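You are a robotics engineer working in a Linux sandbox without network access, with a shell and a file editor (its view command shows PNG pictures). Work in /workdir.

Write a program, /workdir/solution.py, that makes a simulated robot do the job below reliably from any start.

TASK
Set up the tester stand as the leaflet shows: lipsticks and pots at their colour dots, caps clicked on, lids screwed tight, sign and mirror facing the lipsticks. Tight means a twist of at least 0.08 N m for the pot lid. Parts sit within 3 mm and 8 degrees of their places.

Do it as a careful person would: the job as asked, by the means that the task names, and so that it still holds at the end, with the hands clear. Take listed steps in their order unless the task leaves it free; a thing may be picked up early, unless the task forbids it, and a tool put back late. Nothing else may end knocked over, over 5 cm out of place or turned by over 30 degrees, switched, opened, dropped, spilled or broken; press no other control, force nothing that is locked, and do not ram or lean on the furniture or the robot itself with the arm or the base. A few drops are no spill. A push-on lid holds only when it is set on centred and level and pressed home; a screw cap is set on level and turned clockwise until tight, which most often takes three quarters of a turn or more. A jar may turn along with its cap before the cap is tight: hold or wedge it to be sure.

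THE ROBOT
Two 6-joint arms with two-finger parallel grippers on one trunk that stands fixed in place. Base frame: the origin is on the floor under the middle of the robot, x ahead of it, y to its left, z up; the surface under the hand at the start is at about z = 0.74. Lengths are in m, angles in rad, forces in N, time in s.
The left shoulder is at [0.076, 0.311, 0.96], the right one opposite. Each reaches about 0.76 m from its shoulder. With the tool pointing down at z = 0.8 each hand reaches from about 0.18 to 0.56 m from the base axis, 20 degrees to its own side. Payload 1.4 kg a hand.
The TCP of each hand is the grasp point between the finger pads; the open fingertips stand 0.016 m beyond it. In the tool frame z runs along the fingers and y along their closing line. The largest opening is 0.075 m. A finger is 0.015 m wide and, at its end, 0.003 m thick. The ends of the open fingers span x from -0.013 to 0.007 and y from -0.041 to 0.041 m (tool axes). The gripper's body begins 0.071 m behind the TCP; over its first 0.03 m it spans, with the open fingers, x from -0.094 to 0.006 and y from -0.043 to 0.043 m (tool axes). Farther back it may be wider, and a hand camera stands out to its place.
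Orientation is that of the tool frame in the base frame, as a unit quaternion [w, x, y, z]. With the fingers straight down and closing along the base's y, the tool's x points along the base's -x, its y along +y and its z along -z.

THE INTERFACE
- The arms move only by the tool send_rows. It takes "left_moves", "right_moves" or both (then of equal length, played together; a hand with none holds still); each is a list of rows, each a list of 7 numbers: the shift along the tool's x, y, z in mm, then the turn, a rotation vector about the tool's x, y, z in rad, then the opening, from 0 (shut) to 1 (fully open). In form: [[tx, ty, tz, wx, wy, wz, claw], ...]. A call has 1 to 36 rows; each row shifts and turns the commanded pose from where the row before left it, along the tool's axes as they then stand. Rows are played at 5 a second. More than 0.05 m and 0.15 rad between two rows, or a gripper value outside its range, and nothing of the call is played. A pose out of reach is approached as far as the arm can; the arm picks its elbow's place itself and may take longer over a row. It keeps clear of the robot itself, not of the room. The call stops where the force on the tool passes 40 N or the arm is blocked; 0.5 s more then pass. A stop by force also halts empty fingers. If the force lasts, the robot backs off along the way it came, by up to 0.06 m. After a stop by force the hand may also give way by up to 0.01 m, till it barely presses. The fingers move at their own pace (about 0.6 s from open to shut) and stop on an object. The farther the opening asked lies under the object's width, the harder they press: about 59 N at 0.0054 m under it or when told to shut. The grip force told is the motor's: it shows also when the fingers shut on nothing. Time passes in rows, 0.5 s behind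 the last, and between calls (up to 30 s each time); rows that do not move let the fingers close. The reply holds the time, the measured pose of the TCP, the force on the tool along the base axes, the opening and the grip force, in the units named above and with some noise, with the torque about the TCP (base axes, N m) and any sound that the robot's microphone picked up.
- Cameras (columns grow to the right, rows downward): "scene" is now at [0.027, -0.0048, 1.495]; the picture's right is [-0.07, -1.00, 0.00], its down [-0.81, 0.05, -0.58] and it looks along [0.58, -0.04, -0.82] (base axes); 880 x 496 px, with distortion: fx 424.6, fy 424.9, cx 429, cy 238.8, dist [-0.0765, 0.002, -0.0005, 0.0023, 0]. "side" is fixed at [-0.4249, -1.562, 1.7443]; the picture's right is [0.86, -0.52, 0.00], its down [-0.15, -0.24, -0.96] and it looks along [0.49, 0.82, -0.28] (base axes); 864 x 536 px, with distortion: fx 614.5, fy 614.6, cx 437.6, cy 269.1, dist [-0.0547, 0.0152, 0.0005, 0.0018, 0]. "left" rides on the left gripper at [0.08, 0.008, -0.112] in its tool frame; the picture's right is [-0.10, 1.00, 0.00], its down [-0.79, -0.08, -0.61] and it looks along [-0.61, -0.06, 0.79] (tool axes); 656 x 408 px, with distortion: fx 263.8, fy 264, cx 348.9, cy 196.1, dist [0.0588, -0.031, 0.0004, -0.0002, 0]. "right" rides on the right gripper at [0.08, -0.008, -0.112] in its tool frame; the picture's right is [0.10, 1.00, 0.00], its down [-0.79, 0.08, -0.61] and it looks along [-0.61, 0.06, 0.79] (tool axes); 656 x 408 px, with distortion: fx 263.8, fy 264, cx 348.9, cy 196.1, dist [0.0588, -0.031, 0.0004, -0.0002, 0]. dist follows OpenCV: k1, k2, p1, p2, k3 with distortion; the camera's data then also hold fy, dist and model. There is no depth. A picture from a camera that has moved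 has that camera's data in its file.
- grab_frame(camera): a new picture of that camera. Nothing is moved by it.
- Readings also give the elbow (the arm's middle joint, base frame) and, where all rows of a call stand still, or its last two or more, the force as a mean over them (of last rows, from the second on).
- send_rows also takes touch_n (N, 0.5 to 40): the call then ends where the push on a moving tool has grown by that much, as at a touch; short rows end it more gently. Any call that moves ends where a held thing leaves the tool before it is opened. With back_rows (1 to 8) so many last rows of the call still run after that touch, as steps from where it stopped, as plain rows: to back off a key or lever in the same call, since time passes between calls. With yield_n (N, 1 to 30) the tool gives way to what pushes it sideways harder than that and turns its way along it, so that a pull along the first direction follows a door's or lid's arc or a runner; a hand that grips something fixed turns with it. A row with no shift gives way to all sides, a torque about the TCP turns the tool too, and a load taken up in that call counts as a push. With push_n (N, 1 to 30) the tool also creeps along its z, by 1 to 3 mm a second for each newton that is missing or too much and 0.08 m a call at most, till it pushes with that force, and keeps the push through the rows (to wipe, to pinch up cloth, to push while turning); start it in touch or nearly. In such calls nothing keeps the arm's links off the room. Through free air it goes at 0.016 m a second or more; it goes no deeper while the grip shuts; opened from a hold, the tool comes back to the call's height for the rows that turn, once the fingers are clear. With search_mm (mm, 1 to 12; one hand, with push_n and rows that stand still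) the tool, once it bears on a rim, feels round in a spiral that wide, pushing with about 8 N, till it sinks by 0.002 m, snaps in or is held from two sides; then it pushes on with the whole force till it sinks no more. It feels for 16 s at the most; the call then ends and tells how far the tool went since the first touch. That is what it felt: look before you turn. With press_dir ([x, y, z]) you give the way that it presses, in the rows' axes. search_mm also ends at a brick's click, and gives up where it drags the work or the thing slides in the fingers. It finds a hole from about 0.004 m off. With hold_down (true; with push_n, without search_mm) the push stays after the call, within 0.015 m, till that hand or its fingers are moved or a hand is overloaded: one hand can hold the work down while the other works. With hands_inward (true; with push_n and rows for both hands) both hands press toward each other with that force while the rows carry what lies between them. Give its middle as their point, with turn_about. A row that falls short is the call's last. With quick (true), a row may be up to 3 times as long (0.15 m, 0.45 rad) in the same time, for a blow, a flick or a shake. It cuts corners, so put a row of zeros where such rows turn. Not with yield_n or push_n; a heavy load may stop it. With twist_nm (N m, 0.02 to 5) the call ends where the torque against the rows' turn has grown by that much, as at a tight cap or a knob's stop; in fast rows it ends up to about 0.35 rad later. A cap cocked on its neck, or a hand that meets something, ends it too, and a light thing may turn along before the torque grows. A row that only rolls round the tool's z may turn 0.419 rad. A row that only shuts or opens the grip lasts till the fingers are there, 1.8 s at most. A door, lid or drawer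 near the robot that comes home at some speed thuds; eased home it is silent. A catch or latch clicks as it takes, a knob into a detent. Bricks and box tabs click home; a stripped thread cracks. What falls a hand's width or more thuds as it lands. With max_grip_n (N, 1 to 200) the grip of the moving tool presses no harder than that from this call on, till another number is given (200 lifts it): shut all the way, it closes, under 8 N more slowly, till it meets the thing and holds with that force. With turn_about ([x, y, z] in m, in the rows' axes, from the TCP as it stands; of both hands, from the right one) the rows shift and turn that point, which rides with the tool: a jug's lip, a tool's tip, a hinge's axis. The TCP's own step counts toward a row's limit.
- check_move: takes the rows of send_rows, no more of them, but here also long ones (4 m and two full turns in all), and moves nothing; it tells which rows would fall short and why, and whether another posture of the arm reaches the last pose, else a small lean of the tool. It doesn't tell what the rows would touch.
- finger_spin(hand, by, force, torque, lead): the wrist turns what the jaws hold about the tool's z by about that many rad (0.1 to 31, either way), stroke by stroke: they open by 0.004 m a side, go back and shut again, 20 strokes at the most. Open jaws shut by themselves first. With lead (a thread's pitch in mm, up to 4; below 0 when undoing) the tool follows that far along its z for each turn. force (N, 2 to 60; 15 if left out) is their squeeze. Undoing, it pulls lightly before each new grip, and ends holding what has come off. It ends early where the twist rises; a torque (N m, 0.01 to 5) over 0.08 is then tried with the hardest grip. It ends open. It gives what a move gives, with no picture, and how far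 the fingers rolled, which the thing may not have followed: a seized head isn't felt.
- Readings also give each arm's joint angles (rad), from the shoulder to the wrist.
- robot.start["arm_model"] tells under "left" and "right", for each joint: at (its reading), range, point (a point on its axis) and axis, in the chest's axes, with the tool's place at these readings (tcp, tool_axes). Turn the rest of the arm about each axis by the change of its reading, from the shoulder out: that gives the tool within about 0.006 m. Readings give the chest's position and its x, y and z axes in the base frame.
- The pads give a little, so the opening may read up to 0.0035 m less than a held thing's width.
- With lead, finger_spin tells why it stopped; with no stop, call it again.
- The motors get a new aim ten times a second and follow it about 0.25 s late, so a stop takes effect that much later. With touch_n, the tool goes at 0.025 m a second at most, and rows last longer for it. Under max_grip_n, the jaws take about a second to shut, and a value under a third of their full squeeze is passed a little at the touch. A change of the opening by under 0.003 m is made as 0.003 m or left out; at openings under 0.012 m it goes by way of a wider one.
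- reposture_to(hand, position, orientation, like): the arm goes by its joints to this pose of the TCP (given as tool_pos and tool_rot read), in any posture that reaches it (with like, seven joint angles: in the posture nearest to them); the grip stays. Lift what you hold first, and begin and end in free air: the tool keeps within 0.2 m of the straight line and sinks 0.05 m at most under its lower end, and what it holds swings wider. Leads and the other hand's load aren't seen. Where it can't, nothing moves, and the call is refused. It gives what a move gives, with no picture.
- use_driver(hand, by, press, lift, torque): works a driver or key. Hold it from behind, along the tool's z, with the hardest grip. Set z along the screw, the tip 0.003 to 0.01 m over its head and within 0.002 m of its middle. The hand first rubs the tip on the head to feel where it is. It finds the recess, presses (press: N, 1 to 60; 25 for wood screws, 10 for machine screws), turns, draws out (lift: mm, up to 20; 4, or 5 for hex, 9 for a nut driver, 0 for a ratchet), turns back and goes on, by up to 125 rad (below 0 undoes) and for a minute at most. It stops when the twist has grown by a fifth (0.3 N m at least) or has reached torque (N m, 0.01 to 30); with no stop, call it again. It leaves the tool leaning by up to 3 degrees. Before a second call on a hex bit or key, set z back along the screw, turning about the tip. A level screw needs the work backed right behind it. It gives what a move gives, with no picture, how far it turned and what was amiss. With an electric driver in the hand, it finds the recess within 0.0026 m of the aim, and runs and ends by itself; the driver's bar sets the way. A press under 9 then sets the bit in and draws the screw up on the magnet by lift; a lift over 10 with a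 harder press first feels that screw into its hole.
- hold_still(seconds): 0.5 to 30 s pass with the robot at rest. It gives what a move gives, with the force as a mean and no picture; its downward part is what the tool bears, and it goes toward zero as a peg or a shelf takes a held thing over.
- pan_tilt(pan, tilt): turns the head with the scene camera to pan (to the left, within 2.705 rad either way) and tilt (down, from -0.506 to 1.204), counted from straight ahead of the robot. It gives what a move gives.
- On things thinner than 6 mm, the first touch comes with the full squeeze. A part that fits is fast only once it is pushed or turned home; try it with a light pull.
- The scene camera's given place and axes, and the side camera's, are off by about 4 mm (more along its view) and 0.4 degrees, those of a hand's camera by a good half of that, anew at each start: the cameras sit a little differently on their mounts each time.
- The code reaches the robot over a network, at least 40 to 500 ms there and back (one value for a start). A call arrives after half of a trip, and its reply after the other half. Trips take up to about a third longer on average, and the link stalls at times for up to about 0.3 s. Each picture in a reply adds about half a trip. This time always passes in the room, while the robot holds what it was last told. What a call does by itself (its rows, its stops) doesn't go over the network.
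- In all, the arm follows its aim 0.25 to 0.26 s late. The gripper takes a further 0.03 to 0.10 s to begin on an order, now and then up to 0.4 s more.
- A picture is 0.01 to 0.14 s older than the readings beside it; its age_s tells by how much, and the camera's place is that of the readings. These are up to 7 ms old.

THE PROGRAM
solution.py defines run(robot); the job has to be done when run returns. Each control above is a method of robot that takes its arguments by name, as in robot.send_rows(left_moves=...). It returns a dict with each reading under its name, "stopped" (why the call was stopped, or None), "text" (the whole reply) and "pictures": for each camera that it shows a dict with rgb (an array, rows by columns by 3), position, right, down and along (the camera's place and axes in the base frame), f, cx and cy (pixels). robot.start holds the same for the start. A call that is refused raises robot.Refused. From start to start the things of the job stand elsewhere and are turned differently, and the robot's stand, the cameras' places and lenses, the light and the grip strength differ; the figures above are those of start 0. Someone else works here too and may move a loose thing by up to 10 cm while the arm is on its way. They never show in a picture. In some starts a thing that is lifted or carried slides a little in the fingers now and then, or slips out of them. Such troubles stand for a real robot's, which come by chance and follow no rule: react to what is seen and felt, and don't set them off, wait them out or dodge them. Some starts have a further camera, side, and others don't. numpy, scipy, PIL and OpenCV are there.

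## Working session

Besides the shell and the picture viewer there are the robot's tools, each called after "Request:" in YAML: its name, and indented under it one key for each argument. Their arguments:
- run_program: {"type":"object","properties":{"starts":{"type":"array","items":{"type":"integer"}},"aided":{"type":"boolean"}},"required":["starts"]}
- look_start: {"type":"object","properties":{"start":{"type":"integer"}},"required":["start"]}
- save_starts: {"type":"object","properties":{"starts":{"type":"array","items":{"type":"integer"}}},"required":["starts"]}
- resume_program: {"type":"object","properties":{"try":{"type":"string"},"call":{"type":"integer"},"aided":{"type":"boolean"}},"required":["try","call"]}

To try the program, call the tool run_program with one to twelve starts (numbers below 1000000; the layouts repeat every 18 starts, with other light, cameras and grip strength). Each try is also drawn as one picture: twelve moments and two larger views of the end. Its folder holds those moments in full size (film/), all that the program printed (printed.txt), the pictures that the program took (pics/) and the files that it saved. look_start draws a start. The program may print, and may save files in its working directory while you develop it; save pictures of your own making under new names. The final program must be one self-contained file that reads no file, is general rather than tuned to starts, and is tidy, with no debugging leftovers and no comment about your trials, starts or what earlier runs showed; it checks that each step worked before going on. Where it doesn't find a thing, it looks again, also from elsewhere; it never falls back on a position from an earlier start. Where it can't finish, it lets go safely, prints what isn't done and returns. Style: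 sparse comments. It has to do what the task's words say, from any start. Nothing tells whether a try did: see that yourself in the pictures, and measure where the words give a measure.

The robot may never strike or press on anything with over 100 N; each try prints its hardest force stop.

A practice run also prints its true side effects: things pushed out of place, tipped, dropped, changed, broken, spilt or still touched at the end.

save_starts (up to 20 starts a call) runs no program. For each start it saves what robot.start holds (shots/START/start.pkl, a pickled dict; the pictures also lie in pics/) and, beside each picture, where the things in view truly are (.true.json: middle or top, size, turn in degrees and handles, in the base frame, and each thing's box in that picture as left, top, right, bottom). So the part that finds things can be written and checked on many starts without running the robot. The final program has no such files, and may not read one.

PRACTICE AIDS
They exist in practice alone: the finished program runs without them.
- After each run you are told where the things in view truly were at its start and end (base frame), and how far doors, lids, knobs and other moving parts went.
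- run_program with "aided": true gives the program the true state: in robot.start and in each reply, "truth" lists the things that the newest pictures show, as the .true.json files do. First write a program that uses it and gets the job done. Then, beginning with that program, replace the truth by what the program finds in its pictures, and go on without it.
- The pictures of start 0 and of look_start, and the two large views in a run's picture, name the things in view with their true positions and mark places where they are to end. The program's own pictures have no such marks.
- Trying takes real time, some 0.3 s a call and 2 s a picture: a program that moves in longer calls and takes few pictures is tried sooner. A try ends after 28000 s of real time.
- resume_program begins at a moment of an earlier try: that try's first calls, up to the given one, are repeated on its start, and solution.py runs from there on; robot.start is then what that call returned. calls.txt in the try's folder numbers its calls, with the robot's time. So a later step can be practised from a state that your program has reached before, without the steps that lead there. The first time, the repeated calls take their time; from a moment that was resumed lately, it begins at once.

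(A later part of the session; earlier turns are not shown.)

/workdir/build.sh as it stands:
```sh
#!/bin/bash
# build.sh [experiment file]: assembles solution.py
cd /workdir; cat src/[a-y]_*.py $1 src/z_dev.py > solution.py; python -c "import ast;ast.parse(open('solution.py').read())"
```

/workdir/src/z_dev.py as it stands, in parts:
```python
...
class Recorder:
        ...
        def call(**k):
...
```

```bash
cd /workdir && sed -n 1840,2150p solution.py
```

```text
    for cost, path in sorted(paths, key=lambda pair: pair[0]):
        for awkward, grip, opening, width in stand_grips():
            if best and best[0] <= cost + awkward:
                continue
            if all(arm.joints(shifted(T @ grip, z * EZ)) is not None for T in path for z in (0, 0.03)):
                gap = min(clearance(apply(T @ grip, hand_points(opening)), obstacles, 0.02) for T in path[::2])
                if gap > 0.006 and (not best or cost + awkward + 50 * (0.02 - gap) < best[0]):
                    best = cost + awkward + 50 * (0.02 - gap), arm, path, grip, opening, width
    return best


# ---------------------------------------------------------------- picking up and setting down

class Hands(Cell):
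    def descend(self, arm, depth, step=SLOW):
        if depth > 0:
            arm.line(shifted(arm.pose(), -depth * EZ), step)

    def release(self, arm, opening):
        """Takes the strain off the arm, opens the fingers and draws them back."""
        arm.held, arm.span = None, 0
        arm.relax()
        arm.grip(opening)
        T = arm.pose()
        for back in (0.04, 0.028, 0.015):
            if arm.joints(shifted(T, way_out(T) * back)) is not None:
                return arm.line(shifted(T, way_out(T) * back))

    def see_hold(self, arm, first=False):
        """Looks how the part sits in the fingers; returns the view."""
        part, view = arm.held, arm.look()
        if part.kind not in HOLDERS and (first or part.kind is not CAPS):
            T, _ = fit_shape(part.shape, view, view.tool @ arm.grasped, view.tool[:3, :3] @ arm.level,
                             (0.004, 0.0003, 0.001), (0.004, 0.015, 0.004))
            arm.hold = inv(view.tool) @ T
        part.T = view.tool @ arm.hold
        return view

    def see_plate(self, arm):
        """Fits the outline of the held plate, which the camera sees edge on against the table."""
        view, pinch = arm.look(), frame(inv(arm.grasped)[:3, 3])
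        T = find_held_plate(arm.held.shape, view, view.tool @ arm.grasped, pinch)
        edges, paints = arm.held.shape.outline(apply(inv(T), view.T[:3, 3]))
        edges = edges[(paints >= 0) & view.sees(apply(T, edges[:, :3]))]
        edges = np.c_[edges[:, :3] - pinch[:3, 3], edges[:, 3:6], -edges[:, 6:]]
        stiffness = firmness((0.0005, 0.0005, 0.0005, 0.015, 0.005, 0.015))
        seen = fit_edges([(view, edges)], T @ pinch, T @ pinch, stiffness, (4, 3, 2, 1.5))[0]
        arm.hold = inv(view.tool) @ seen @ inv(pinch)

    def inspect(self, arm, part, seat, plan, thorough):
        """Looks closely at the part, in doubt from several sides; returns the plan as it then stands."""
        arm.opening = OPEN
        T, before = part.T @ plan[1].G, part.T
        self.attempt, height = T, TABLE + (0.125 if part.kind in HOLDERS else 0.088)
        self.travel(arm, arm.model(self.raised(arm, shifted(T, way_out(T) * 0.02), height), 0))
        views = [arm.look()]
        if thorough or self.table.in_sight(part, views[0].T[:3, 3]) < 0.7 or not self.table.spot(part, views):
            if not self.table.spot(part, self.look_round(arm, part, views)):
                raise Setback("the %s is not where it was" % part.kind.name)
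        moved = untwist(inv(before) @ part.T)
        if norm(moved[:3]) > 0.003 or norm(moved[3:]) > 0.08 or arm.joints(part.T @ plan[1].G) is None:
            plan = Planner(self.table, arm, part).plan(seat)
        if not plan:
            raise Setback("the %s is out of reach" % part.kind.name)
        return plan

    def approach(self, arm, part, grasp, sure):
        """Brings the open fingers round the part; unless it is sure to be there, gives up where it does not show."""
        arm.opening = grasp.opening
        T = self.attempt = part.T @ grasp.G
        self.travel(arm, shifted(T, way_out(T) * 0.045))
        for back in (0.02, 0, 0.018, 0):
            if arm.line(shifted(part.T @ grasp.G, way_out(T) * back), SLOW if back else CREEP, learn=back > 0):
                raise Setback("the hand was stopped near the " + part.kind.name)
            if not self.table.sharpen(part, arm.look()) and not sure:
                return False
            miss = untwist(inv(arm.pose()) @ part.T @ grasp.G)
            if norm(miss[:3]) < 3 * MM:
                break
        return True

    def draw_plate(self, arm, T):
        """Tips the plate toward the slant of the fingers as they close, and draws it out of its holder."""
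        slant = T[:3, 2] * (1, 1, 0)
        arm.line(shifted(arm.pose(), -0.022 * slant), CREEP)
        arm.grip(0)
        for _ in range(2):
            arm.line(shifted(T, 0.032 * EZ - 0.04 * slant), CREEP)
            if arm.pose()[2, 3] > T[2, 3] + 0.018:
                break

    def take(self, arm, part, seat, plan):
        """Grasps and lifts the part; returns the plan as it stands after a close look."""
        for thorough in (False, True):
            plan = self.inspect(arm, part, seat, plan, thorough)
            grasp = plan[1]
            if self.approach(arm, part, grasp, thorough):
                break
        miss = untwist(inv(arm.pose()) @ part.T @ grasp.G)
        if part.kind in HOLDERS:
            self.draw_plate(arm, part.T @ grasp.G)
        width = arm.grip(0, part.kind.squeeze)
        if not max(grasp.width - 0.0045, 0.0015) < width < grasp.width + (0.005 if grasp.width > 0.04 else 0.002):
            self.release(arm, min(grasp.opening, round(width + 0.014, 3)))
            raise Setback("the grip missed the " + part.kind.name)
        part.seat, arm.held, arm.span, arm.slipped = None, part, width, False
        arm.hold = twist(miss * (1, 0, 1, 0, 1, 0)) @ inv(grasp.square)
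        up = unit(arm.pose()[2, :3] * (1, 0, 1))
        arm.grasped, arm.level = arm.hold, np.c_[np.cross(EY, up), EY, up]
        self.see_hold(arm, True)
        arm.line(shifted(arm.pose(), 0.018 * EZ), learn=True)
        return plan

    def put_aside(self, arm):
        """Empties the hand; a part that it still holds is set down at a free spot, level as it is."""
        part, arm.span = arm.held, 0
        if part and arm.grip(0, part.kind.squeeze) > 0.002:
            R = levelled(part.shape, (arm.pose() @ arm.hold)[:3, :3])
            spot = Planner(self.table, arm, part).free_spots()[0]
            goals = [posed(part.shape, spot + part.shape.height(R) * EZ, rot(spin * EZ) @ R) for spin in SPINS]
            self.set_down(arm, min(goals, key=lambda goal: awkwardness(arm, goal @ inv(arm.hold)) or 9))
        elif part:
            self.table.parts.remove(part)
        arm.held = None

    def set_down(self, arm, goal):
        part = arm.held
        self.travel(arm, shifted(goal, 0.018 * EZ) @ inv(arm.hold))
        arm.line(shifted(goal, -2.5 * MM * EZ) @ inv(arm.hold))
        self.release(arm, round(arm.width + 0.013, 3))
        part.T = goal


# ---------------------------------------------------------------- seating parts

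STROKE = 3.6


class Mouth:
    """Where a point of a held part's foot first meets its seat, and the tool's poses about that place (in mm)."""

    def __init__(self, job, arm, seat, spin, point=np.zeros(3)):
        self.job, self.arm, self.point = job, arm, frame(point)
        self.rim = seat.T @ upright(0, 0, seat.depth, spin) @ self.point
        self.T = job.table.stand @ self.rim

    def look(self):
        self.T = self.job.see_stand(self.job.see_hold(self.arm) if self.arm.held else self.arm.look()) @ self.rim

    def at(self, up, aside=np.zeros(3), turn=np.zeros(3)):
        return frame(self.T[:3, 3] + (aside + up * EZ) * MM, rot(turn) @ self.T[:3, :3]) @ inv(self.arm.hold @ self.point)

    def offset(self):
        return (self.arm.pose() @ self.arm.hold @ self.point - self.T)[:3, 3] / MM

    def height(self):
        return self.offset()[2]

    def aside(self):
        return norm(self.offset()[:2])

    def doubt(self):
        """A millimetre along the pads, where the hold is least sure, back toward where the part was grasped."""
        along = self.arm.level[:, 0]
        return along * np.copysign(MM, (self.arm.grasped - self.arm.hold)[:3, 3] @ along)

    def allow_for_slip(self):
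        """A part that meets the rim too early has slid down in the fingers."""
        if 4.5 < self.height() < 14:
            slid = (1 - self.height()) * MM * self.arm.pose()[2, :3] * (1, 0, 1)
            self.arm.hold, self.arm.grasped = shifted(self.arm.hold, slid), shifted(self.arm.grasped, slid)


class Fitter(Hands):
    def reach(self, arm, seat):
        """How many mm the held part goes in before the fingers have to let go."""
        return min(seat.depth, apply(inv(arm.hold), hand_points(round(arm.width, 3)))[:, 2].min() - 2.5 * MM) / MM

    def tipping(self, arm, seat, spin, tried):
        """The seat's mouth, the side toward which the held part is best tipped over it, and that turn."""
        obstacles, width, options = self.table.obstacles(arm.held), round(arm.width, 3), []
        spins = (0, 0.8, -0.8, 1.6, -1.6) if arm.held.shape.round else (0,)
        for more, quarters, share in itertools.product(spins, (0, 2, 1, -1), (1, 0.6, 0.3)):
            mouth = Mouth(self, arm, seat, spin + more)
            bearing = heading(arm.base - mouth.T[:3, 3])
            if not arm.held.shape.round:
                bearing -= wrap(bearing - heading(mouth.T[:3, 0]) - np.pi / 4, np.pi / 2)
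            side = rot((bearing + quarters * np.pi / 2) * EZ)[:, 0]
            tip = np.cross(EZ, side) * min(0.2, 0.005 / width) * share
            poses = mouth.at(-6, turn=tip), mouth.at(10, turn=tip), mouth.at(-6)
            if all(arm.joints(T) is not None for T in poses):
                q = arm.joints(poses[0])
                gap = min(clearance(apply(poses[0], hand_points(width)), obstacles, 0.007), arm.room(q) - 0.015,
                          clearance(apply(poses[2], hand_points(width + 0.009)), obstacles, 0.007) + 0.003)
                repeats = sum(side @ other > 0.9 for other in tried)
                cost = 0.1 * (quarters != 0) + 0.1 * (quarters % 2) + 0.15 * abs(more) + 0.15 * repeats
                options.append((cost - share - 150 * gap + 3 * max(0.9 - q[2], 0), mouth, side, tip))
        return min(options, key=lambda option: option[0])[1:] if options else (Mouth(self, arm, seat, spin), EX, np.zeros(3))

    def insert(self, arm, seat, spin):
        """Dips the foot's low edge into the seat, shoves it against the wall there, and rights the part as it sinks."""
        tried, width = [], arm.width / MM
        for short, vigour in ((3.5, 0.85), (3.5, 1.3), (0.27 * width, 0.85), (2, 1.3), (0.2 * width, 1.3)):
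            mouth, side, tip = self.tipping(arm, seat, spin, tried)
            self.travel(arm, mouth.at(18, -short * side, tip))
            mouth.look()
            arm.move([mouth.at(7, -short * side, tip)], CREEP, learn=True)
            arm.move([mouth.at(-2, -short * side, tip)], CREEP)
            mouth.allow_for_slip()
            touched = mouth.height()
            shove = arm.wrist_step(vigour * arm.width * side)
            down = arm.nearest(mouth.at(-1, turn=tip)) - arm.nearest(mouth.at(0, turn=tip))
            bearing = arm.command + np.clip(0.5 - touched, 0, 2.5) * down
            arm.send([bearing + a * shove + b * down
                      for a, b in ((0, 0), (0.4, 0), (0.7, 0), (1, 0), (1, 0), (1, 2), (1, 4), (1, 4), (0.5, 4), (0.2, 4))])
            if mouth.height() < np.clip(touched, 0.8, 4.5) - 2.5 and mouth.aside() < 8:
                reach = self.reach(arm, seat)
                arm.move([mouth.at(-min(8, reach), turn=tip / 2), mouth.at(-reach - 0.5)], CREEP)
                if mouth.height() < (-6 if tried else -0.6 * reach) and mouth.aside() < 6:
                    return
            tried.append(side)
            arm.move([shifted(arm.pose(), (12 - min(mouth.height(), 0)) * MM * EZ)], SLOW)
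        raise Setback("the %s does not go in" % seat.kind.name)

    def slot_in(self, arm, seat, spin):
        """Lands one corner of the plate on the rail, shoves it into the slot and to the slot's end, and lowers the rest."""
        half, end = seat.kind.shape.size[0] / 2, np.sign(arm.hold[0, 0])
        mouth = Mouth(self, arm, seat, spin, end * half * EX)
        along, side = end * mouth.T[:3, 0], -self.table.stand[:3, 1]
        dip, tip = np.cross(EZ, along) * 0.006 / half, np.cross(EZ, side) * 0.22
        for short, onward in ((3, 5), (4, 7), (2, 9), (5.5, 7), (1, 11), (4, 9)):
            self.travel(arm, mouth.at(25, -35 * side))
            mouth.look()
            self.see_plate(arm)
            aside = -short * side - 5 * along
            arm.line(mouth.at(20, aside, dip + tip))
            mouth.look()
            arm.move([mouth.at(9, aside, dip + tip)], CREEP, learn=True)
            arm.move([mouth.at(-7, aside, dip + tip)], CREEP)
            mouth.allow_for_slip()
            shove = arm.wrist_step(0.012 * side)
            for up, turn, share in ((-7, dip + tip, 1), (-9, dip + tip / 2, 0.7), (-11, dip, 0.3), (-11, dip, 0)):
                arm.drive([arm.nearest(mouth.at(up, -5 * along, turn)) + share * shove], CREEP)
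            if mouth.height() < -5.5 and abs(mouth.offset() @ side) < 5.5:
                shove = arm.wrist_step(onward * MM * along)
                for up, turn in ((-12, dip), (-14, dip / 2), (-16, 0 * dip)):
                    arm.drive([arm.nearest(mouth.at(up, turn=turn)) + shove], CREEP)
                arm.move([mouth.at(-seat.depth / MM - 4)], CREEP)
                if (arm.pose() @ arm.hold - mouth.T)[2, 3] < -0.012 and mouth.height() < -12 and abs(mouth.offset() @ side) < 5.5:
                    return
            arm.line(shifted(arm.pose(), 0.03 * EZ), CREEP)
        raise Setback("the %s does not go in" % seat.kind.name)

    def wound_back(self, arm, seat):
        """The mouth of a lid's seat, turned so that the wrist has a whole stroke before it."""
        mouths = [Mouth(self, arm, seat, spin) for spin in np.arange(0, 2 * np.pi, 0.05)]
        return min(mouths, key=lambda mouth: 9 if (q := arm.joints(mouth.at(0))) is None else abs(arm.side * q[5] + STROKE / 2))

    def start_thread(self, arm, seat, _):
        """Sets the lid on its pot and turns it for one stroke; if it does not sink, it is turned back and set on anew."""
        mouth, turns = self.wound_back(arm, seat), np.linspace(0.3, STROKE, 12)
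        for last, shift in ((False, 0), (False, 2), (True, -1.5)):
            self.travel(arm, mouth.at(20))
            mouth.look()
            arm.move([mouth.at(7)], CREEP, learn=True)
            mouth.look()
            arm.hold = shifted(arm.hold, shift * mouth.doubt())
            arm.line(mouth.at(3), CREEP)
            arm.move([mouth.at(-7)], CREEP)
            landed = mouth.height()
            arm.move([mouth.at(-7 - 0.45 * turn, turn=-turn * EZ) for turn in turns], SLOW)
            height, aside = mouth.height(), mouth.aside()
            if height < -3.2 or height < (5 if last else -1.2) and aside < 4 or height < min(landed, 6) - 1 and aside < 2.5:
                return
            arm.move([mouth.at(landed - 2, turn=-turn * EZ) for turn in (*turns[::-1], -0.18)], SLOW)
        raise Setback("the lid does not find its thread")

    def tighten(self, arm, seat):
        """Turns the lid on, stroke by stroke; it is tight when the wrist trails by what a twist of some 0.2 N m takes."""
        arm.hold = inv(Grasp(*LIDS.holds[0], pointing(0, 0)).square)
        mouth = self.wound_back(arm, seat)
        for _ in range(5):
            arm.opening = 0.05
            self.travel(arm, mouth.at(20))
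            mouth.look()
            arm.move([mouth.at(5, turn=0.02 * EZ)], SLOW)
            friction = arm.side * (arm.q - arm.command)[5]
            arm.line(mouth.at(-3.5))
            turn = strain = 0
            if abs(arm.grip(0, 30) - LID.size[0]) < 1.8 * MM:
                while turn < STROKE and strain < 0.03:
                    turn += 0.25 if strain < 0.016 else 0.1
                    arm.move([mouth.at(-4.5, turn=-turn * EZ)], SLOW)
                    strain = max(strain - 0.004, arm.side * (arm.command - arm.q)[5] - friction)
            gone = arm.width < 0.031
            self.release(arm, 0.05)
            if gone:
                self.table.parts.remove(self.table.sitter(seat))
                raise Setback("the lid is not on its pot")
            if strain >= 0.03:
                return True
        return False

    def snap(self, arm, snaps):
        """Pushes ever harder on the cap in the fingers; tells whether a further snap has been heard."""
        arm.grip(0)
        for force in (10, 16, 20, 24, 28):
            if arm.snaps == snaps:
                arm.push(-force * EZ)
        return arm.snaps > snaps
```

```bash
cd /workdir && sed -n 2150,2430p solution.py
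```

```text
    def press_on(self, arm, seat, spin):
        """Threads the cap over the stick and its tube, and pushes until it is heard to snap."""
        mouth, snaps = Mouth(self, arm, seat, spin), arm.snaps
        doubt = mouth.doubt()
        seen = shifted(arm.hold, max(norm((arm.hold - arm.grasped)[:3, 3]) / MM - 4, 0) * doubt)
        for shift in (0, 0, 2, -2, 4):
            arm.hold = shifted(seen, shift * doubt)
            self.travel(arm, mouth.at(22))
            mouth.look()
            arm.move([mouth.at(8)], CREEP, learn=True)
            mouth.look()
            for depth in (14, 27, 36, 43):
                arm.line(mouth.at(-depth), CREEP)
                if mouth.height() > 9 - depth:
                    break
            for _ in range(3 * (mouth.height() < -29)):
                if self.snap(arm, snaps):
                    return
                arm.regrip()
                seen = arm.hold = inv(arm.pose()) @ shifted(mouth.T, -seat.depth * EZ)
            arm.line(mouth.at(10), CREEP)
        raise Setback("the cap does not snap on")

    def feel_for_cap(self, arm, seat):
        """A cap that has dropped over its lipstick hardly shows, so the fingers feel for it, and push it home."""
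        cap = Part(CAPS, self.table.stand @ seat.T)
        plan = Planner(self.table, arm, cap).to_seat(seat)
        if plan:
            arm.opening, T = plan[1].opening, seat.T @ plan[1].G
            self.travel(arm, shifted(self.table.stand @ T, way_out(self.table.stand @ T) * 0.045))
            for back in (0.02, 0):
                goal = self.see_stand(arm.look()) @ T
                arm.line(shifted(goal, way_out(goal) * back))
            if arm.grip(0.015, CAPS.squeeze, 3) > 0.0175:
                self.snap(arm, arm.snaps)
                self.table.parts.append(Part(CAPS, self.table.stand @ seat.T, seat))
            self.release(arm, 0.029)


# ---------------------------------------------------------------- the job

class Job(Fitter):
    def __init__(self, robot):
        super().__init__(robot)
        self.tight, self.troubles, self.patience, self.covering = set(), 0, 36, None

    def prepare(self):
        for arm in self.arms.values():
            arm.anchor()
            arm.opening = OPEN
            self.park(arm)
        view = self.locate_stand()
        for arm in self.arms.values():
            self.sight_fingers(arm)
            self.sight_stand(arm, SIGHTS)
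            self.table.identify([view] + self.survey(arm), kinds_for(arm))

    def drag_along(self, arm, poses):
        """Follows the poses under a load that drags, leading by as much as the hand is found to trail."""
        lead = np.zeros(3)
        for T in poses:
            arm.move([shifted(T, lead + 0.018 * EZ)], 0.02)
            miss = (T - arm.pose())[:3, 3] * (1, 1, 0)
            if norm(miss + lead) > 0.06:
                raise Setback("the stand is stuck")
            lead = np.clip(lead + 0.6 * miss, -0.025, 0.025)

    def shift_stand(self, goal):
        plans = [plan for arm in self.arms.values() if (plan := plan_shift(self.table, arm, goal))]
        if not plans:
            raise Setback("the stand is out of reach")
        _, arm, path, grip, opening, width = min(plans, key=lambda plan: plan[0])
        arm.opening = opening
        self.travel(arm, shifted(path[0] @ grip, 0.03 * EZ))
        for height in (0.018, 0):
            arm.line(shifted(self.see_stand(arm.look()) @ grip, height * EZ))
        miss = (arm.pose() - self.see_stand(arm.look()) @ grip)[:3, 3]
        if miss[2] > 0.008 or abs(arm.grip(0) - width) > 0.005:
            self.release(arm, min(opening, round(arm.width + 0.012, 3)))
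            raise Setback("the grip missed the stand")
        try:
            arm.line(shifted(arm.pose(), 0.016 * EZ))
            self.drag_along(arm, [T @ grip for T in path[1:] + path[-1:] * 2])
        finally:
            self.descend(arm, arm.pose()[2, 3] - grip[2, 3] - TABLE)
            self.release(arm, opening)

    def bring_stand(self):
        goal = work_place(self.table)
        for tolerance in (0.012, 0.012, 0.015, 0.02, 0.02, 0.025):
            off = untwist(inv(goal) @ self.table.stand)
            if norm(off[:2]) < tolerance and abs(off[5]) < 0.12:
                break
            try:
                self.shift_stand(goal)
            except Setback as setback:
                print("Setback:", setback)
            self.locate_stand()
        for arm in self.arms.values():
            self.sight_stand(arm, SIGHTS[:3])

    def shows_in(self, arm, seat):
        if seat.kind in HOLDERS:
            return self.table.seated(seat, [self.locate_stand()])
        views = self.look_round(arm, Part(seat.kind, self.table.stand @ seat.T), [arm.look()])
        return self.table.seated(seat, self.aligned(views))

    def fit(self, arm, seat, spin):
        """Brings the held part into the seat; as long as it stays in the hand, a setback is tried again."""
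        way = {LIDS: self.start_thread, CAPS: self.press_on, THE_SIGN: self.slot_in, THE_MIRROR: self.slot_in}
        for tries_left in (1, 0):
            try:
                return way.get(seat.kind, self.insert)(arm, seat, spin)
            except Setback as setback:
                print("Setback:", setback)
                if not tries_left or not arm.span:
                    raise
                self.locate_stand()

    def place(self, arm, part, seat, plan):
        """Moves the part to its seat, or to where it can be taken better."""
        _, grasp, goal, final = self.take(arm, part, seat, plan)
        self.attempt = goal @ grasp.square
        if not final:
            return self.set_down(arm, goal)
        spin = heading((inv(self.table.stand @ seat.T) @ goal)[:3, 0])
        self.covering = seat if seat.beneath else None
        self.fit(arm, seat, spin)
        self.release(arm, round(grasp.width + 0.009, 3))
        part.T, part.seat = self.table.stand @ seat.T @ upright(0, 0, 0, spin), seat
        if not seat.beneath and not self.shows_in(arm, seat):
            part.seat = None
            raise Setback("the %s is not in its seat" % part.kind.name)

    def bring(self, arm, part, seat, plan):
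        for _ in range(5):
            self.place(arm, part, seat, plan)
            plan = not part.seat and Planner(self.table, arm, part).plan(seat)
            if not plan:
                break

    def easiest(self, parts, targets):
        """The arm, part, seat and plan of the easiest move of one of these parts toward its target."""
        best = None
        for arm in sorted(self.arms.values(), key=lambda arm: arm.name != parts[0].kind.hand):
            for part in sorted(parts, key=lambda part: (list(targets).index(part.kind), norm(part.middle() - arm.base))):
                plan = Planner(self.table, arm, part).plan(targets[part.kind])
                if plan and (not best or plan[0] < best[3][0]):
                    best = arm, part, targets[part.kind], plan
                if best and best[3][0] < 1.2:
                    break
            if best:
                break
        return best

    def choose(self, seats):
        """The next move toward one of these seats; what has fallen on the stand comes first."""
        targets, usual = {seat.kind: seat for seat in seats[::-1]}, self.table.margin
        parts = [part for kind in targets for part in self.table.loose(kind)]
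        fallen = [part for part in parts if not part.seat and self.table.on_stand(part)]
        for group, margin in ((fallen, usual), (fallen, min(usual, -2 * MM)), (parts, usual)):
            self.table.margin = margin
            if choice := group and self.easiest(group, targets):
                return choice
        return None

    def lost(self, seats):
        """Whether a part for one of these seats is missing."""
        return any(self.table.missing(seat.kind) and not (seat.kind is CAPS and self.table.loose(CAPS)) for seat in seats)

    def look_again(self, seats):
        """Empties the hands and finds the stand and the parts anew; after trouble, also in their seats and far off."""
        table, arm, thorough = self.table, self.arms[seats[0].kind.hand], self.troubles > 0
        sights = [(*hand.pose()[:2, 3], azimuth) for hand in self.arms.values() if hand.held for azimuth in (-20, 20)]
        for hand in self.arms.values():
            self.put_aside(hand)
        self.make_room(seats[0].kind)
        views, suspect = [self.locate_stand()], self.open_seats(seats) if thorough else []
        if thorough:
            views += self.aligned(self.scan(arm, [(*apply(table.stand, x * EX)[:2], azimuth) for x, azimuth in ALONG_STAND]))
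            sights += [(x, -y * arm.side, 0) for x, y in OUTSKIRTS]
        views += self.survey(arm, sights)
        table.identify(views, kinds_for(arm), suspect)
        bare = [seat.beneath for seat in self.open_seats(suspect) if seat.kind is LIDS and not table.blocked(seat, None)]
        if gone := [seat for seat in bare if not table.missing(LIDS) and not table.seated(seat, views)]:
            table.parts = [part for part in table.parts if part.seat not in gone]
            table.identify(views, kinds_for(arm), self.open_seats(suspect) + gone)

    def feel_for_cover(self, arm, seat):
        """A cap or lid that was lost over its seat may sit there unseen; of a lid, the try to tighten it tells."""
        if seat.kind is CAPS:
            self.feel_for_cap(arm, seat)
        elif self.table.missing(LIDS):
            self.table.parts.append(Part(LIDS, self.table.stand @ seat.T, seat))
            self.covering = None

    def make_room(self, kind):
        """The plate on this side may hide or hem in a part; once the lids are on, it can go to the sign's slot early."""
        seats = [SPARE_SLOT, *STEPS[-1]]
        stuck = kind not in HOLDERS and self.troubles > (3 if kind.hand == THE_MIRROR.hand else 7)
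        if stuck and len(self.tight) == LIDS.count and not any(map(self.table.sitter, seats + STEPS[-2])):
            if choice := self.choose([seat for seat in seats if seat.kind.hand == kind.hand]):
                self.bring(*choice)

    def open_seats(self, seats):
        return [seat for seat in seats if not self.table.sitter(seat) and (not seat.beneath or self.table.sitter(seat.beneath))]

    def loose_lids(self, seats):
        return [seat for seat in seats if seat.kind is LIDS and self.table.sitter(seat) and seat not in self.tight]

    def screw_down(self, arm, seat):
        """A lid that turns without end lies upside down, and is taken off again."""
        if self.tighten(arm, seat):
            self.tight.add(seat)
        else:
            lid, self.patience = self.table.sitter(seat), self.patience - 1
            lid.T, lid.seat = shifted(lid.flipped(), seat.depth * EZ), None

    def fill(self, seats):
        """Fills the seats, looking again after each setback, until troubles pile up without progress."""
        kind, self.troubles = seats[0].kind, 0
        arm, unsure = self.arms[kind.hand], kind is CAPS or self.lost(seats)
        for _ in range(8 * len(seats) + 12):
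            wanted, self.attempt = self.open_seats(seats), None
            if not wanted and not self.loose_lids(seats) or self.troubles > 9 or self.patience <= 0:
                break
            self.table.margin = (2 if self.troubles < 4 else -2 if self.troubles < 6 else -5) * MM
            try:
                if unsure:
                    self.look_again(wanted or seats)
                    if self.covering in self.open_seats(seats):
                        self.feel_for_cover(arm, self.covering)
                    unsure = False
                elif lids := self.loose_lids(seats):
                    self.screw_down(arm, lids[0])
                elif choice := self.choose(wanted):
                    self.bring(*choice)
                    self.troubles = 0 if choice[1].seat else self.troubles + 1
                else:
                    self.troubles += 1
                    raise Setback("no %s is in sight and in reach" % wanted[0].kind.name)
            except Setback as setback:
                print("Setback:", setback)
                self.table.failures += [] if self.attempt is None else [self.attempt]
                self.troubles, self.patience, unsure = self.troubles + 1, self.patience - 1, True
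        self.clear_hands(self.put_aside)

    def undone(self):
        seats = [seat for step in STEPS for seat in step]
        if not self.table:
            return ["everything"]
        return ([seat.kind.name + " not in place" for seat in seats if not self.table.sitter(seat)]
                + ["lid not tight"] * len(self.loose_lids(seats)))

    def clear_hands(self, *actions):
        for arm, action in itertools.product(self.arms.values(), actions):
            try:
                action(arm)
            except Setback as setback:
                print("While clearing the hands:", setback)


def insist(action):
    for _ in range(2):
        with contextlib.suppress(Setback):
            return action()
    return action()


def run(robot):
    job = Job(robot)
    try:
        insist(job.prepare)
        insist(job.bring_stand)
        for seats in STEPS[:-2] * 2 + STEPS[-2:] * 2:
            job.fill(seats)
    except (Setback, robot.Refused) as trouble:
        print("Had to stop:", trouble)
    job.clear_hands(job.put_aside, job.park)
    print("Not done: " + "; ".join(job.undone()) if job.undone() else "The tester stand is set up.")
```

```bash
cd /workdir && cat cr.py | head -40; sed -n 1,5p runs/054_start72/calls.txt; ls runs/054_start72/pics | grep png | sort -n | head -150 | tr '\n' ' '
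```

```text
from lib import *
# cr.py RUN call[:x,y,w,h] ... crops
log=loadlog(sys.argv[1]);ims=[]
for a in sys.argv[2:]:
    c,_,b=a.partition(':');i=int(c)
    while log[i][0]!='grab_frame': i+=1
    im=cv2.imdecode(list(log[i][2]['pictures'].values())[0]['rgb'],-1)
    if b: x,y,w,h=map(int,b.split(','));im=zoom(im[y:y+h,x:x+w],440/w)
    im=im.copy();cv2.putText(im,str(i),(5,20),0,.7,(0,255,255),2);ims.append(im)
show(tile(ims,min(len(ims),3 if ims[0].shape[1]<500 else 2)))
1 0.9 s reposture_to
2 4.2 s send_rows
3 5.2 s reposture_to
4 8.1 s send_rows
5 9.6 s pan_tilt
000_left.png 000_right.png 000_scene.png 000_side.png 007_scene.png 009_left.png 012_left.png 014_left.png 017_left.png 019_left.png 022_left.png 024_left.png 027_left.png 030_left.png 033_left.png 035_left.png 038_left.png 041_left.png 043_left.png 047_right.png 050_right.png 052_right.png 055_right.png 057_right.png 060_right.png 062_right.png 065_right.png 068_right.png 071_right.png 073_right.png 076_right.png 079_right.png 081_right.png 083_right.png 106_scene.png 108_left.png 111_left.png 114_left.png 118_right.png 120_right.png 123_right.png 125_right.png 129_right.png 131_right.png 133_right.png 138_right.png 146_right.png 149_right.png 153_right.png 155_right.png 158_right.png 160_right.png 162_right.png 169_scene.png 171_right.png 173_right.png 175_right.png 178_right.png 180_right.png 182_right.png 184_right.png 187_right.png 190_right.png 192_right.png 194_right.png 196_right.png 198_right.png 201_right.png 203_right.png 205_right.png 208_right.png 210_right.png 212_right.png 215_right.png 217_right.png 220_right.png 222_right.png 224_right.png 232_scene.png 234_right.png 236_right.png 238_right.png 240_right.png 243_right.png 245_right.png 247_right.png 250_right.png 252_right.png 254_right.png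 256_right.png 259_right.png 261_right.png 263_right.png 265_right.png 267_right.png 270_right.png 272_right.png 274_right.png 277_right.png 279_right.png 282_right.png 285_right.png 287_right.png 291_right.png 297_right.png 306_right.png 309_right.png 311_right.png 313_right.png 317_right.png 319_right.png 321_right.png 330_right.png 332_right.png 335_right.png 338_right.png 340_right.png 342_right.png 344_right.png 346_right.png 351_right.png 353_right.png 355_right.png 364_right.png 367_right.png 369_right.png 371_right.png 375_right.png 383_right.png 386_right.png 389_right.png 391_right.png 394_right.png 396_right.png 398_right.png 402_right.png 404_right.png 416_right.png 442_right.png 468_right.png 483_right.png 487_right.png 489_right.png 491_right.png 496_right.png 498_right.png 509_right.png 535_right.png 556_right.png 558_right.png 
```

```bash
cd /workdir && sed -n 98,330p solution.py
```

```text
# ---------------------------------------------------------------- arms

UPPER, FORE, ELBOW = 0.264, np.hypot(0.245, 0.06), np.arctan2(0.06, 0.245)
WRIST_TO_TCP = frame((0.1663, 0, -0.044), rot(np.pi / 2 * EY))
Q_LOW = np.array([-2.2, -1.48, 0.56, -1.49, 0.09, -2.0])
Q_HIGH = np.array([2.2, 2.0, 2.98, 1.49, 3.05, 2.0])
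Q_MIDDLE = np.array([0.3, 0.65, 1.4, 0.9, 1.57, 0])
LAG = np.array([[-5.5, -26, -20, -17, -14, -14], [5.5, 20, 12, 17, 14, 14]]) * 1e-3
STIFFNESS = np.array([90, 90, 90, 10, 10, 10])
BACKLASH = np.array([3.5, 1.1, 0.3, 0.6, 1.9, 1.3]) * 1e-3
# joint offsets, joint gains, shift of the tool, lean of the shoulder, shift and turn of the camera
CALIBRATION_MEAN = np.array([0, 10, -10, 8, 0, 0, 0, 6, -1, -7, -1, 3, 2, 0, 0, 2, -15, 0, 0, 0, -2, 2, 1]) * 1e-3
CALIBRATION_SIGMA = np.array([12, 10, 18, 48, 32, 36, 4, 6, 5, 4, 5, 3, 6, 6, 2, 7, 7, 2, 3, 3, 4, 4, 4]) * 1e-3
OPEN = 0.075
FAST, SLOW, CREEP = 0.036, 0.012, 0.004


def forward(side, q):
    T = frame((0.06, -0.3 * side, 0.96), rot(side * q[0] * EZ)) @ frame(0.02 * EX, rot(q[1] * EY))
    T = T @ frame(UPPER * EZ, rot((q[2] - np.pi / 2) * EY)) @ frame((0.245, 0, 0.06), rot(q[3] * EY))
    return T @ frame(0.074 * EX, rot(side * (np.pi / 2 - q[4]) * EZ) @ rot(side * q[5] * EX)) @ WRIST_TO_TCP


def backward(side, T):
    wrist = T @ inv(WRIST_TO_TCP)
    w = wrist[:3, 3] - (0.06, -0.3 * side, 0.96)
    azimuth = heading(w)
    R = rot(-azimuth * EZ) @ wrist[:3, :3]
    pitch, yaw = np.arctan2(-R[2, 0], R[0, 0]), np.arcsin(np.clip(R[1, 0], -1, 1))
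    roll = np.arctan2(-R[1, 2], R[1, 1])
    x, z = np.hypot(w[0], w[1]) - 0.02 - 0.074 * np.cos(pitch), w[2] + 0.074 * np.sin(pitch)
    d = np.hypot(x, z)
    if not 0.08 < d < UPPER + FORE:
        return None
    shoulder = np.arctan2(x, z) - np.arccos((UPPER ** 2 + d * d - FORE ** 2) / (2 * UPPER * d))
    elbow = np.pi + ELBOW - np.arccos((UPPER ** 2 + FORE ** 2 - d * d) / (2 * UPPER * FORE))
    return np.array([side * azimuth, shoulder, elbow, pitch - shoulder - elbow + np.pi / 2,
                     np.pi / 2 - side * yaw, side * roll])


class Arm:
    """Joint-wise control that takes out the joints' friction, on a model calibrated by the hand camera."""

    def __init__(self, robot, name):
        self.robot, self.name = robot, name
        self.side = s = -1 if name == "left" else 1
        self.base = np.array([0.06, -0.3 * s, 0])
        axes = np.array([[0.0973 * s, 0.9953, 0], [-0.7869, 0.0769 * s, -0.6123], [-0.6094, 0.0596 * s, 0.7907]])
        self.nominal_mount = frame((0.08, -0.008 * s, -0.112), rot(rotvec(axes.T)))
        self.tune(CALIBRATION_MEAN)
        self.lag, self.snaps, self.span, self.slipped = LAG.copy(), 0, 0, False
        self.read(robot.start)
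        self.command, self.aim, self.opening = self.q, forward(s, self.q), self.width
        self.held, self.calls = None, 0

    def read(self, reply):
        self.snaps += "heard: snap" in reply["text"]
        self.slipped |= "left the tool" in reply["text"]
        self.width = reply[self.name + "_gripper_width"]
        q, p = np.delete(reply[self.name + "_joint angles"], 2), reply[self.name + "_tool_pos"]
        self.q = gauss_newton(lambda y: np.r_[(forward(self.side, y)[:3, 3] - p) * 4, y - q], q, 1)[0]

    def drag(self):
        return np.tanh((self.command - self.q) / 0.005)

    def tune(self, x):
        lean, middle = frame(R=rot(np.r_[x[15:17], 0])), forward(self.side, Q_MIDDLE)[:3, 3]
        self.shoulder = shifted(lean, middle + x[12:15] - apply(lean, forward(self.side, Q_MIDDLE + x[:6])[:3, 3]))
        self.x, self.mount = x, self.nominal_mount @ twist(x[17:])

    def model(self, q, drag):
        return self.shoulder @ forward(self.side, q + self.x[:6] + self.x[6:12] * (q - Q_MIDDLE) - BACKLASH * drag)

    def pose(self):
        return self.model(self.q, self.drag())

    def joints(self, T, overroll=0.0):
        """The readings at which the tool truly has this pose, or None if it is out of reach."""
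        q = backward(self.side, inv(self.shoulder) @ T)
        if q is None:
            return None
        q = (q - self.x[:6] + self.x[6:12] * Q_MIDDLE) / (1 + self.x[6:12])
        within = np.clip(q, Q_LOW, Q_HIGH)
        return within if (within == q)[:5].all() and abs(within - q)[5] <= overroll else None

    def room(self, q):
        """How far the hand is from the robot's own body, as the robot reckons it."""
        T = forward(self.side, q)
        if T[0, 3] > 0.4:
            return 0.05
        points = np.vstack([apply(T, hand_points(0.03)), apply(forward(self.side, np.r_[q[:5], 0]), WRIST_POINTS)])
        return clearance(points, [ROBOT_PLATE, solid(frame(self.base + (-0.04, 0, 0.9)), (0.16, 0.1, 0.35))], 0.05)

    def nearest(self, T):
        """Joints that bring the TCP to its place in T with the least outward lean, or else as near as can be."""
        axis = unit(np.cross(T[:3, 3] - self.base, EZ))
        for lean in np.arange(0, 0.9, 0.015):
            q = self.joints(frame(T[:3, 3], rot(axis * lean) @ T[:3, :3]), 0.2)
            if q is not None:
                return q
        return least_squares(lambda y: untwist(inv(T) @ self.model(y, 0)) * (1, 1, 1, 0.05, 0.05, 0.05),
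                             np.clip(self.q, Q_LOW, Q_HIGH), bounds=(Q_LOW, Q_HIGH), max_nfev=30).x

    def check_hold(self):
        if self.span and (self.slipped or abs(self.width - self.span) > 2.5 * MM):
            self.span = 0
            raise Setback("the %s has slipped from the fingers" % self.held.kind.name)

    def send(self, commands, **options):
        self.check_hold()
        stopped = self.play(commands, **options)
        self.check_hold()
        return stopped

    def play(self, commands, **options):
        """Plays one row for each joint command; returns what stopped it."""
        for first in range(0, len(commands), 36):
            chunk = commands[first:first + 36]
            rows = []
            for q in chunk:
                row = np.round(untwist(inv(self.aim) @ forward(self.side, q)), 4)
                self.aim = self.aim @ twist(row)
                rows.append([*np.round(row * (1e3, 1e3, 1e3, 1, 1, 1), 4).tolist(), min(self.opening / OPEN, 1.0)])
            try:
                reply = self.robot.send_rows(**{self.name + "_moves": rows}, **options)
            except self.robot.Refused as refusal:
                self.anchor()
                return str(refusal)
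            self.command, self.calls = chunk[-1], self.calls + 1
            self.read(reply)
            if reply["stopped"] or "out of reach" in reply["text"]:
                self.anchor()
                return reply["stopped"] or "the arm fell short"
        return None

    def anchor(self):
        """Makes the command known again after the robot has changed it by itself."""
        self.command = np.clip(self.q, Q_LOW - 0.2 * np.eye(6)[2], Q_HIGH)
        self.aim, self.calls = forward(self.side, self.command), 0
        with contextlib.suppress(self.robot.Refused):
            self.read(self.robot.reposture_to(
                hand=self.name, position=self.aim[:3, 3].tolist(), like=np.insert(self.command, 2, 0).tolist(),
                orientation=np.roll(Rotation.from_matrix(self.aim[:3, :3]).as_quat(), 1).tolist()))

    def between(self, a, b, step, ease):
        A, B = forward(self.side, a), forward(self.side, b)
        rows = max(norm(B[:3, 3] - A[:3, 3]) / step, norm(rotvec(A[:3, :3].T @ B[:3, :3])) / min(0.12, step * 8),
                   np.abs(b - a).max() / min(0.16, step * 8), 1e-3)
        at = np.linspace(0, 1, int(np.ceil(rows)) + 1)[1:]
        if ease:
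            at = np.r_[at[:-1], 1 - at[0] * np.array([0.45, 0.15, 0.03, 0] if step == FAST else [0.3, 0])]
        return [a + (b - a) * t for t in at]

    def load(self, q):
        """How much more than usual each joint's friction is; the shoulder's grows with the reach."""
        return 1 + 2.3 * (norm((forward(self.side, q) @ inv(WRIST_TO_TCP))[:2, 3] - self.base[:2]) - 0.35) * np.eye(6)[1]

    def drive(self, path, step, learn=False, **options):
        """Goes through joint targets; each joint is commanded ahead by what its friction takes, which can be
        learned from a slow move through free air."""
        commands, run = [self.command], np.zeros(6)
        last, lead = self.q, self.command - self.q
        for i, q in enumerate(path):
            ahead = np.where(np.abs(q - last) > 1e-4, np.where(q > last, self.lag[1], self.lag[0]) * self.load(q), lead)
            if step < FAST and np.abs(ahead - lead).max() > 0.01:
                commands += self.between(commands[-1], last + ahead, 0.03, False)
            commands += self.between(commands[-1], q + ahead, step, i == len(path) - 1 and step > CREEP)
            run = np.where(run * (q - last) < 0, 0, run) + q - last
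            last, lead = q, ahead
        stopped = self.send(commands[1:], **options)
        if learn and not stopped:
            change = np.clip((self.command - self.q) / self.load(self.q) - self.lag, -0.008, 0.008)
            moved = np.array([run < -0.006, run > 0.006])
            self.lag = np.clip(self.lag + 0.35 * moved * change, LAG - 0.7 * LAG[1], LAG + 0.7 * LAG[1])
        return stopped

    def move(self, poses, step=FAST, **options):
        stopped = self.drive([self.nearest(T) for T in poses], step, **options)
        if stopped:
            raise Setback("the arm was stopped: " + stopped)

    def line(self, T, step=SLOW, **options):
        """Goes straight to T; joints that would hardly move are left alone."""
        start = self.pose()
        d = untwist(inv(start) @ T)
        count = int(norm(d[:3]) / 0.03 + norm(d[3:]) / 0.3) + 1
        path = np.array([self.nearest(start @ twist(d * i / count)) for i in range(1, count + 1)])
        path = np.where(np.ptp(path, axis=0) < 0.006, path[-1], path)
        change = path - (self.q - BACKLASH * self.drag())
        change[:, np.abs(change).max(0) < (0.002, 0.002, 0.002, 0.002, 0.002, 0.008)] = 0
        return self.drive(self.q + change, step, **options)

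    def wrist_step(self, shift):
        """The turn of the wrist that moves the held part's foot sideways by this much."""
        ways, here = np.eye(6)[3:5], self.model(self.q, 0)
        J = np.stack([((self.model(self.q + 1e-4 * way, 0) - here) @ self.hold)[:2, 3] / 1e-4 for way in ways], 1)
        return np.linalg.solve(J, shift[:2]) @ ways

    def push(self, force):
        """Bears on what the tool touches with this force, without the soft wrist giving way."""
        J = np.stack([(self.model(self.q + 1e-4 * way, 0) - self.model(self.q, 0))[:3, 3] / 1e-4 for way in np.eye(6)])
        give = J @ force / STIFFNESS
        return self.send(self.between(self.command, self.q + give + np.clip(give, *self.lag), SLOW, True))

    def relax(self):
        self.send(self.between(self.command, self.q + np.clip(self.command - self.q, *self.lag / 2), 0.02, False))

    def grip(self, opening, force=200, rows=1):
        self.opening = opening
        self.send([self.command] * rows, max_grip_n=force)
        return self.width

    def regrip(self):
        """Lets the held part right itself where it stands, and takes it again."""
        span, self.span = self.span, 0
        self.relax()
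        self.grip(round(span + 0.009, 3))
        self.grip(0, self.held.kind.squeeze)
        self.span = span

    def look(self):
        for _ in range(3):
            view = View(self.robot.grab_frame(camera=self.name)["pictures"][self.name])
            if norm(untwist(inv(view.T) @ forward(self.side, self.q) @ self.nominal_mount)[3:]) < 0.009:
                break
            self.send([self.command])
        view.q, view.drag, view.width = self.q, self.drag(), self.width
        view.tool = self.pose()
        view.T = view.tool @ self.mount
        view.hide_fingers()
        return view
```

```bash
cd /workdir && cat > fm.py <<'E'
import sys,glob,cv2,numpy as np
# fm.py RUN cols scale call... : montage of a final run's pictures
d=glob.glob('runs/'+sys.argv[1])[0]; cols=int(sys.argv[2]); s=float(sys.argv[3]); tiles=[]
for a in sys.argv[4:]:
    f=glob.glob(f'{d}/pics/{int(a):03d}_*.png')[0]
    im=cv2.resize(cv2.imread(f),(int(656*s),int(408*s)),interpolation=cv2.INTER_AREA)
    cv2.putText(im,f.split('/')[-1][:-4],(4,16),0,0.55,(0,255,255),2); tiles.append(im)
while len(tiles)%cols: tiles.append(tiles[0]*0)
cv2.imwrite('v/a.png',np.vstack([np.hstack(tiles[i:i+cols]) for i in range(0,len(tiles),cols)]))
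E
python fm.py 054_start72 5 0.5 131 133 138 146 149 153 155 158 160 162 169 203 205 208 210 212 215 217 220 222 224 232 270 272 274 277 279 282 285 287 291 297 306 309 311; sed -n 158,170p runs/054_start72/calls.txt | tr '\n' ';'
```

```text
158 338.8 s grab_frame;159 342.8 s send_rows;160 343.2 s grab_frame;161 346.7 s send_rows;162 346.9 s grab_frame;163 349.7 s send_rows;164 350.0 s grab_frame;165 354.1 s send_rows;166 354.4 s grab_frame;167 358.6 s send_rows;168 358.9 s grab_frame;169 362.1 s send_rows;170 362.4 s grab_frame;
```

View /workdir/v/a.png

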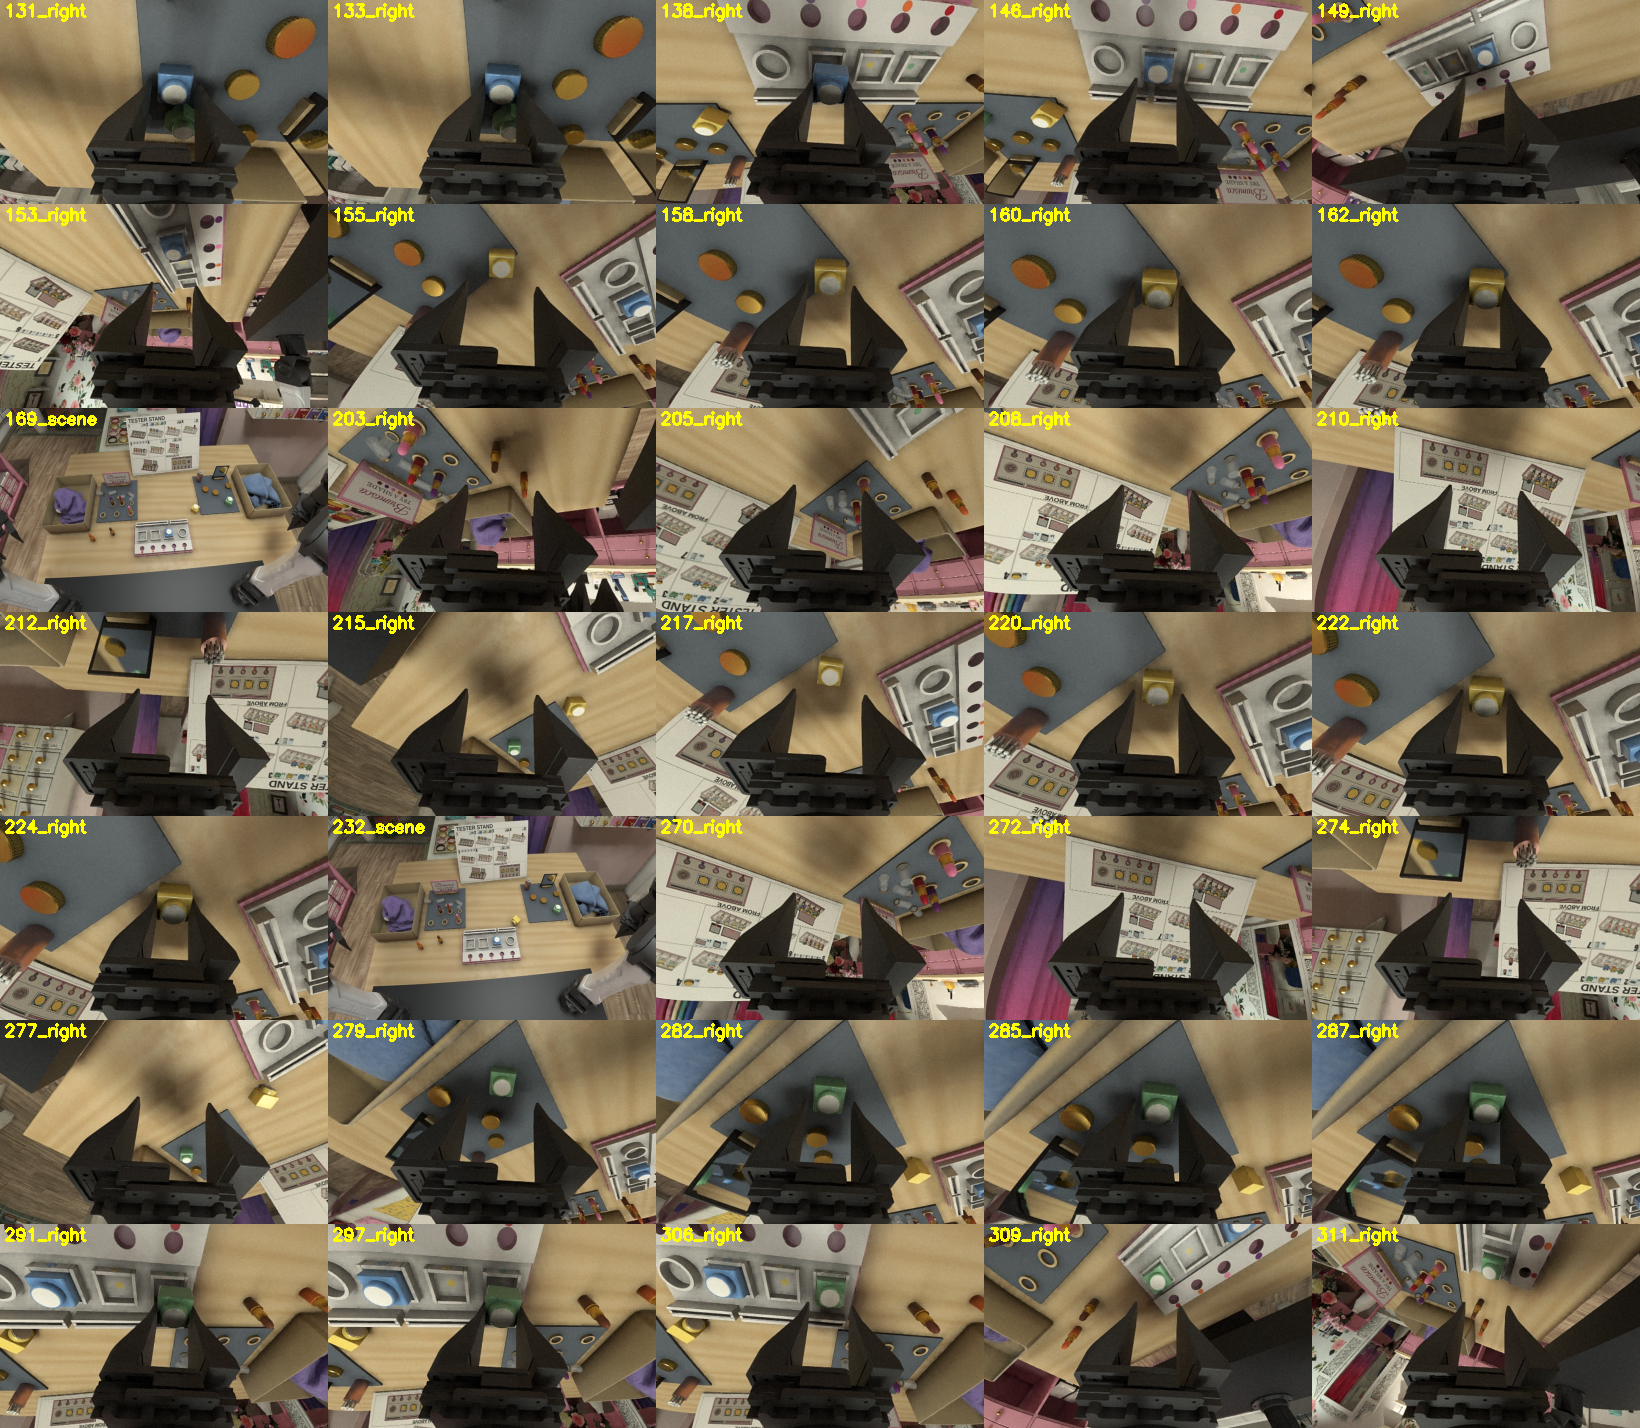

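```bash
cd /workdir && df -h /workdir | tail -1 && du -sh runs && ./build.sh && wc -l solution.py
```

```text
/dev/vda        252G   25G   58G  30% /
22G	runs
2601 solution.py
```

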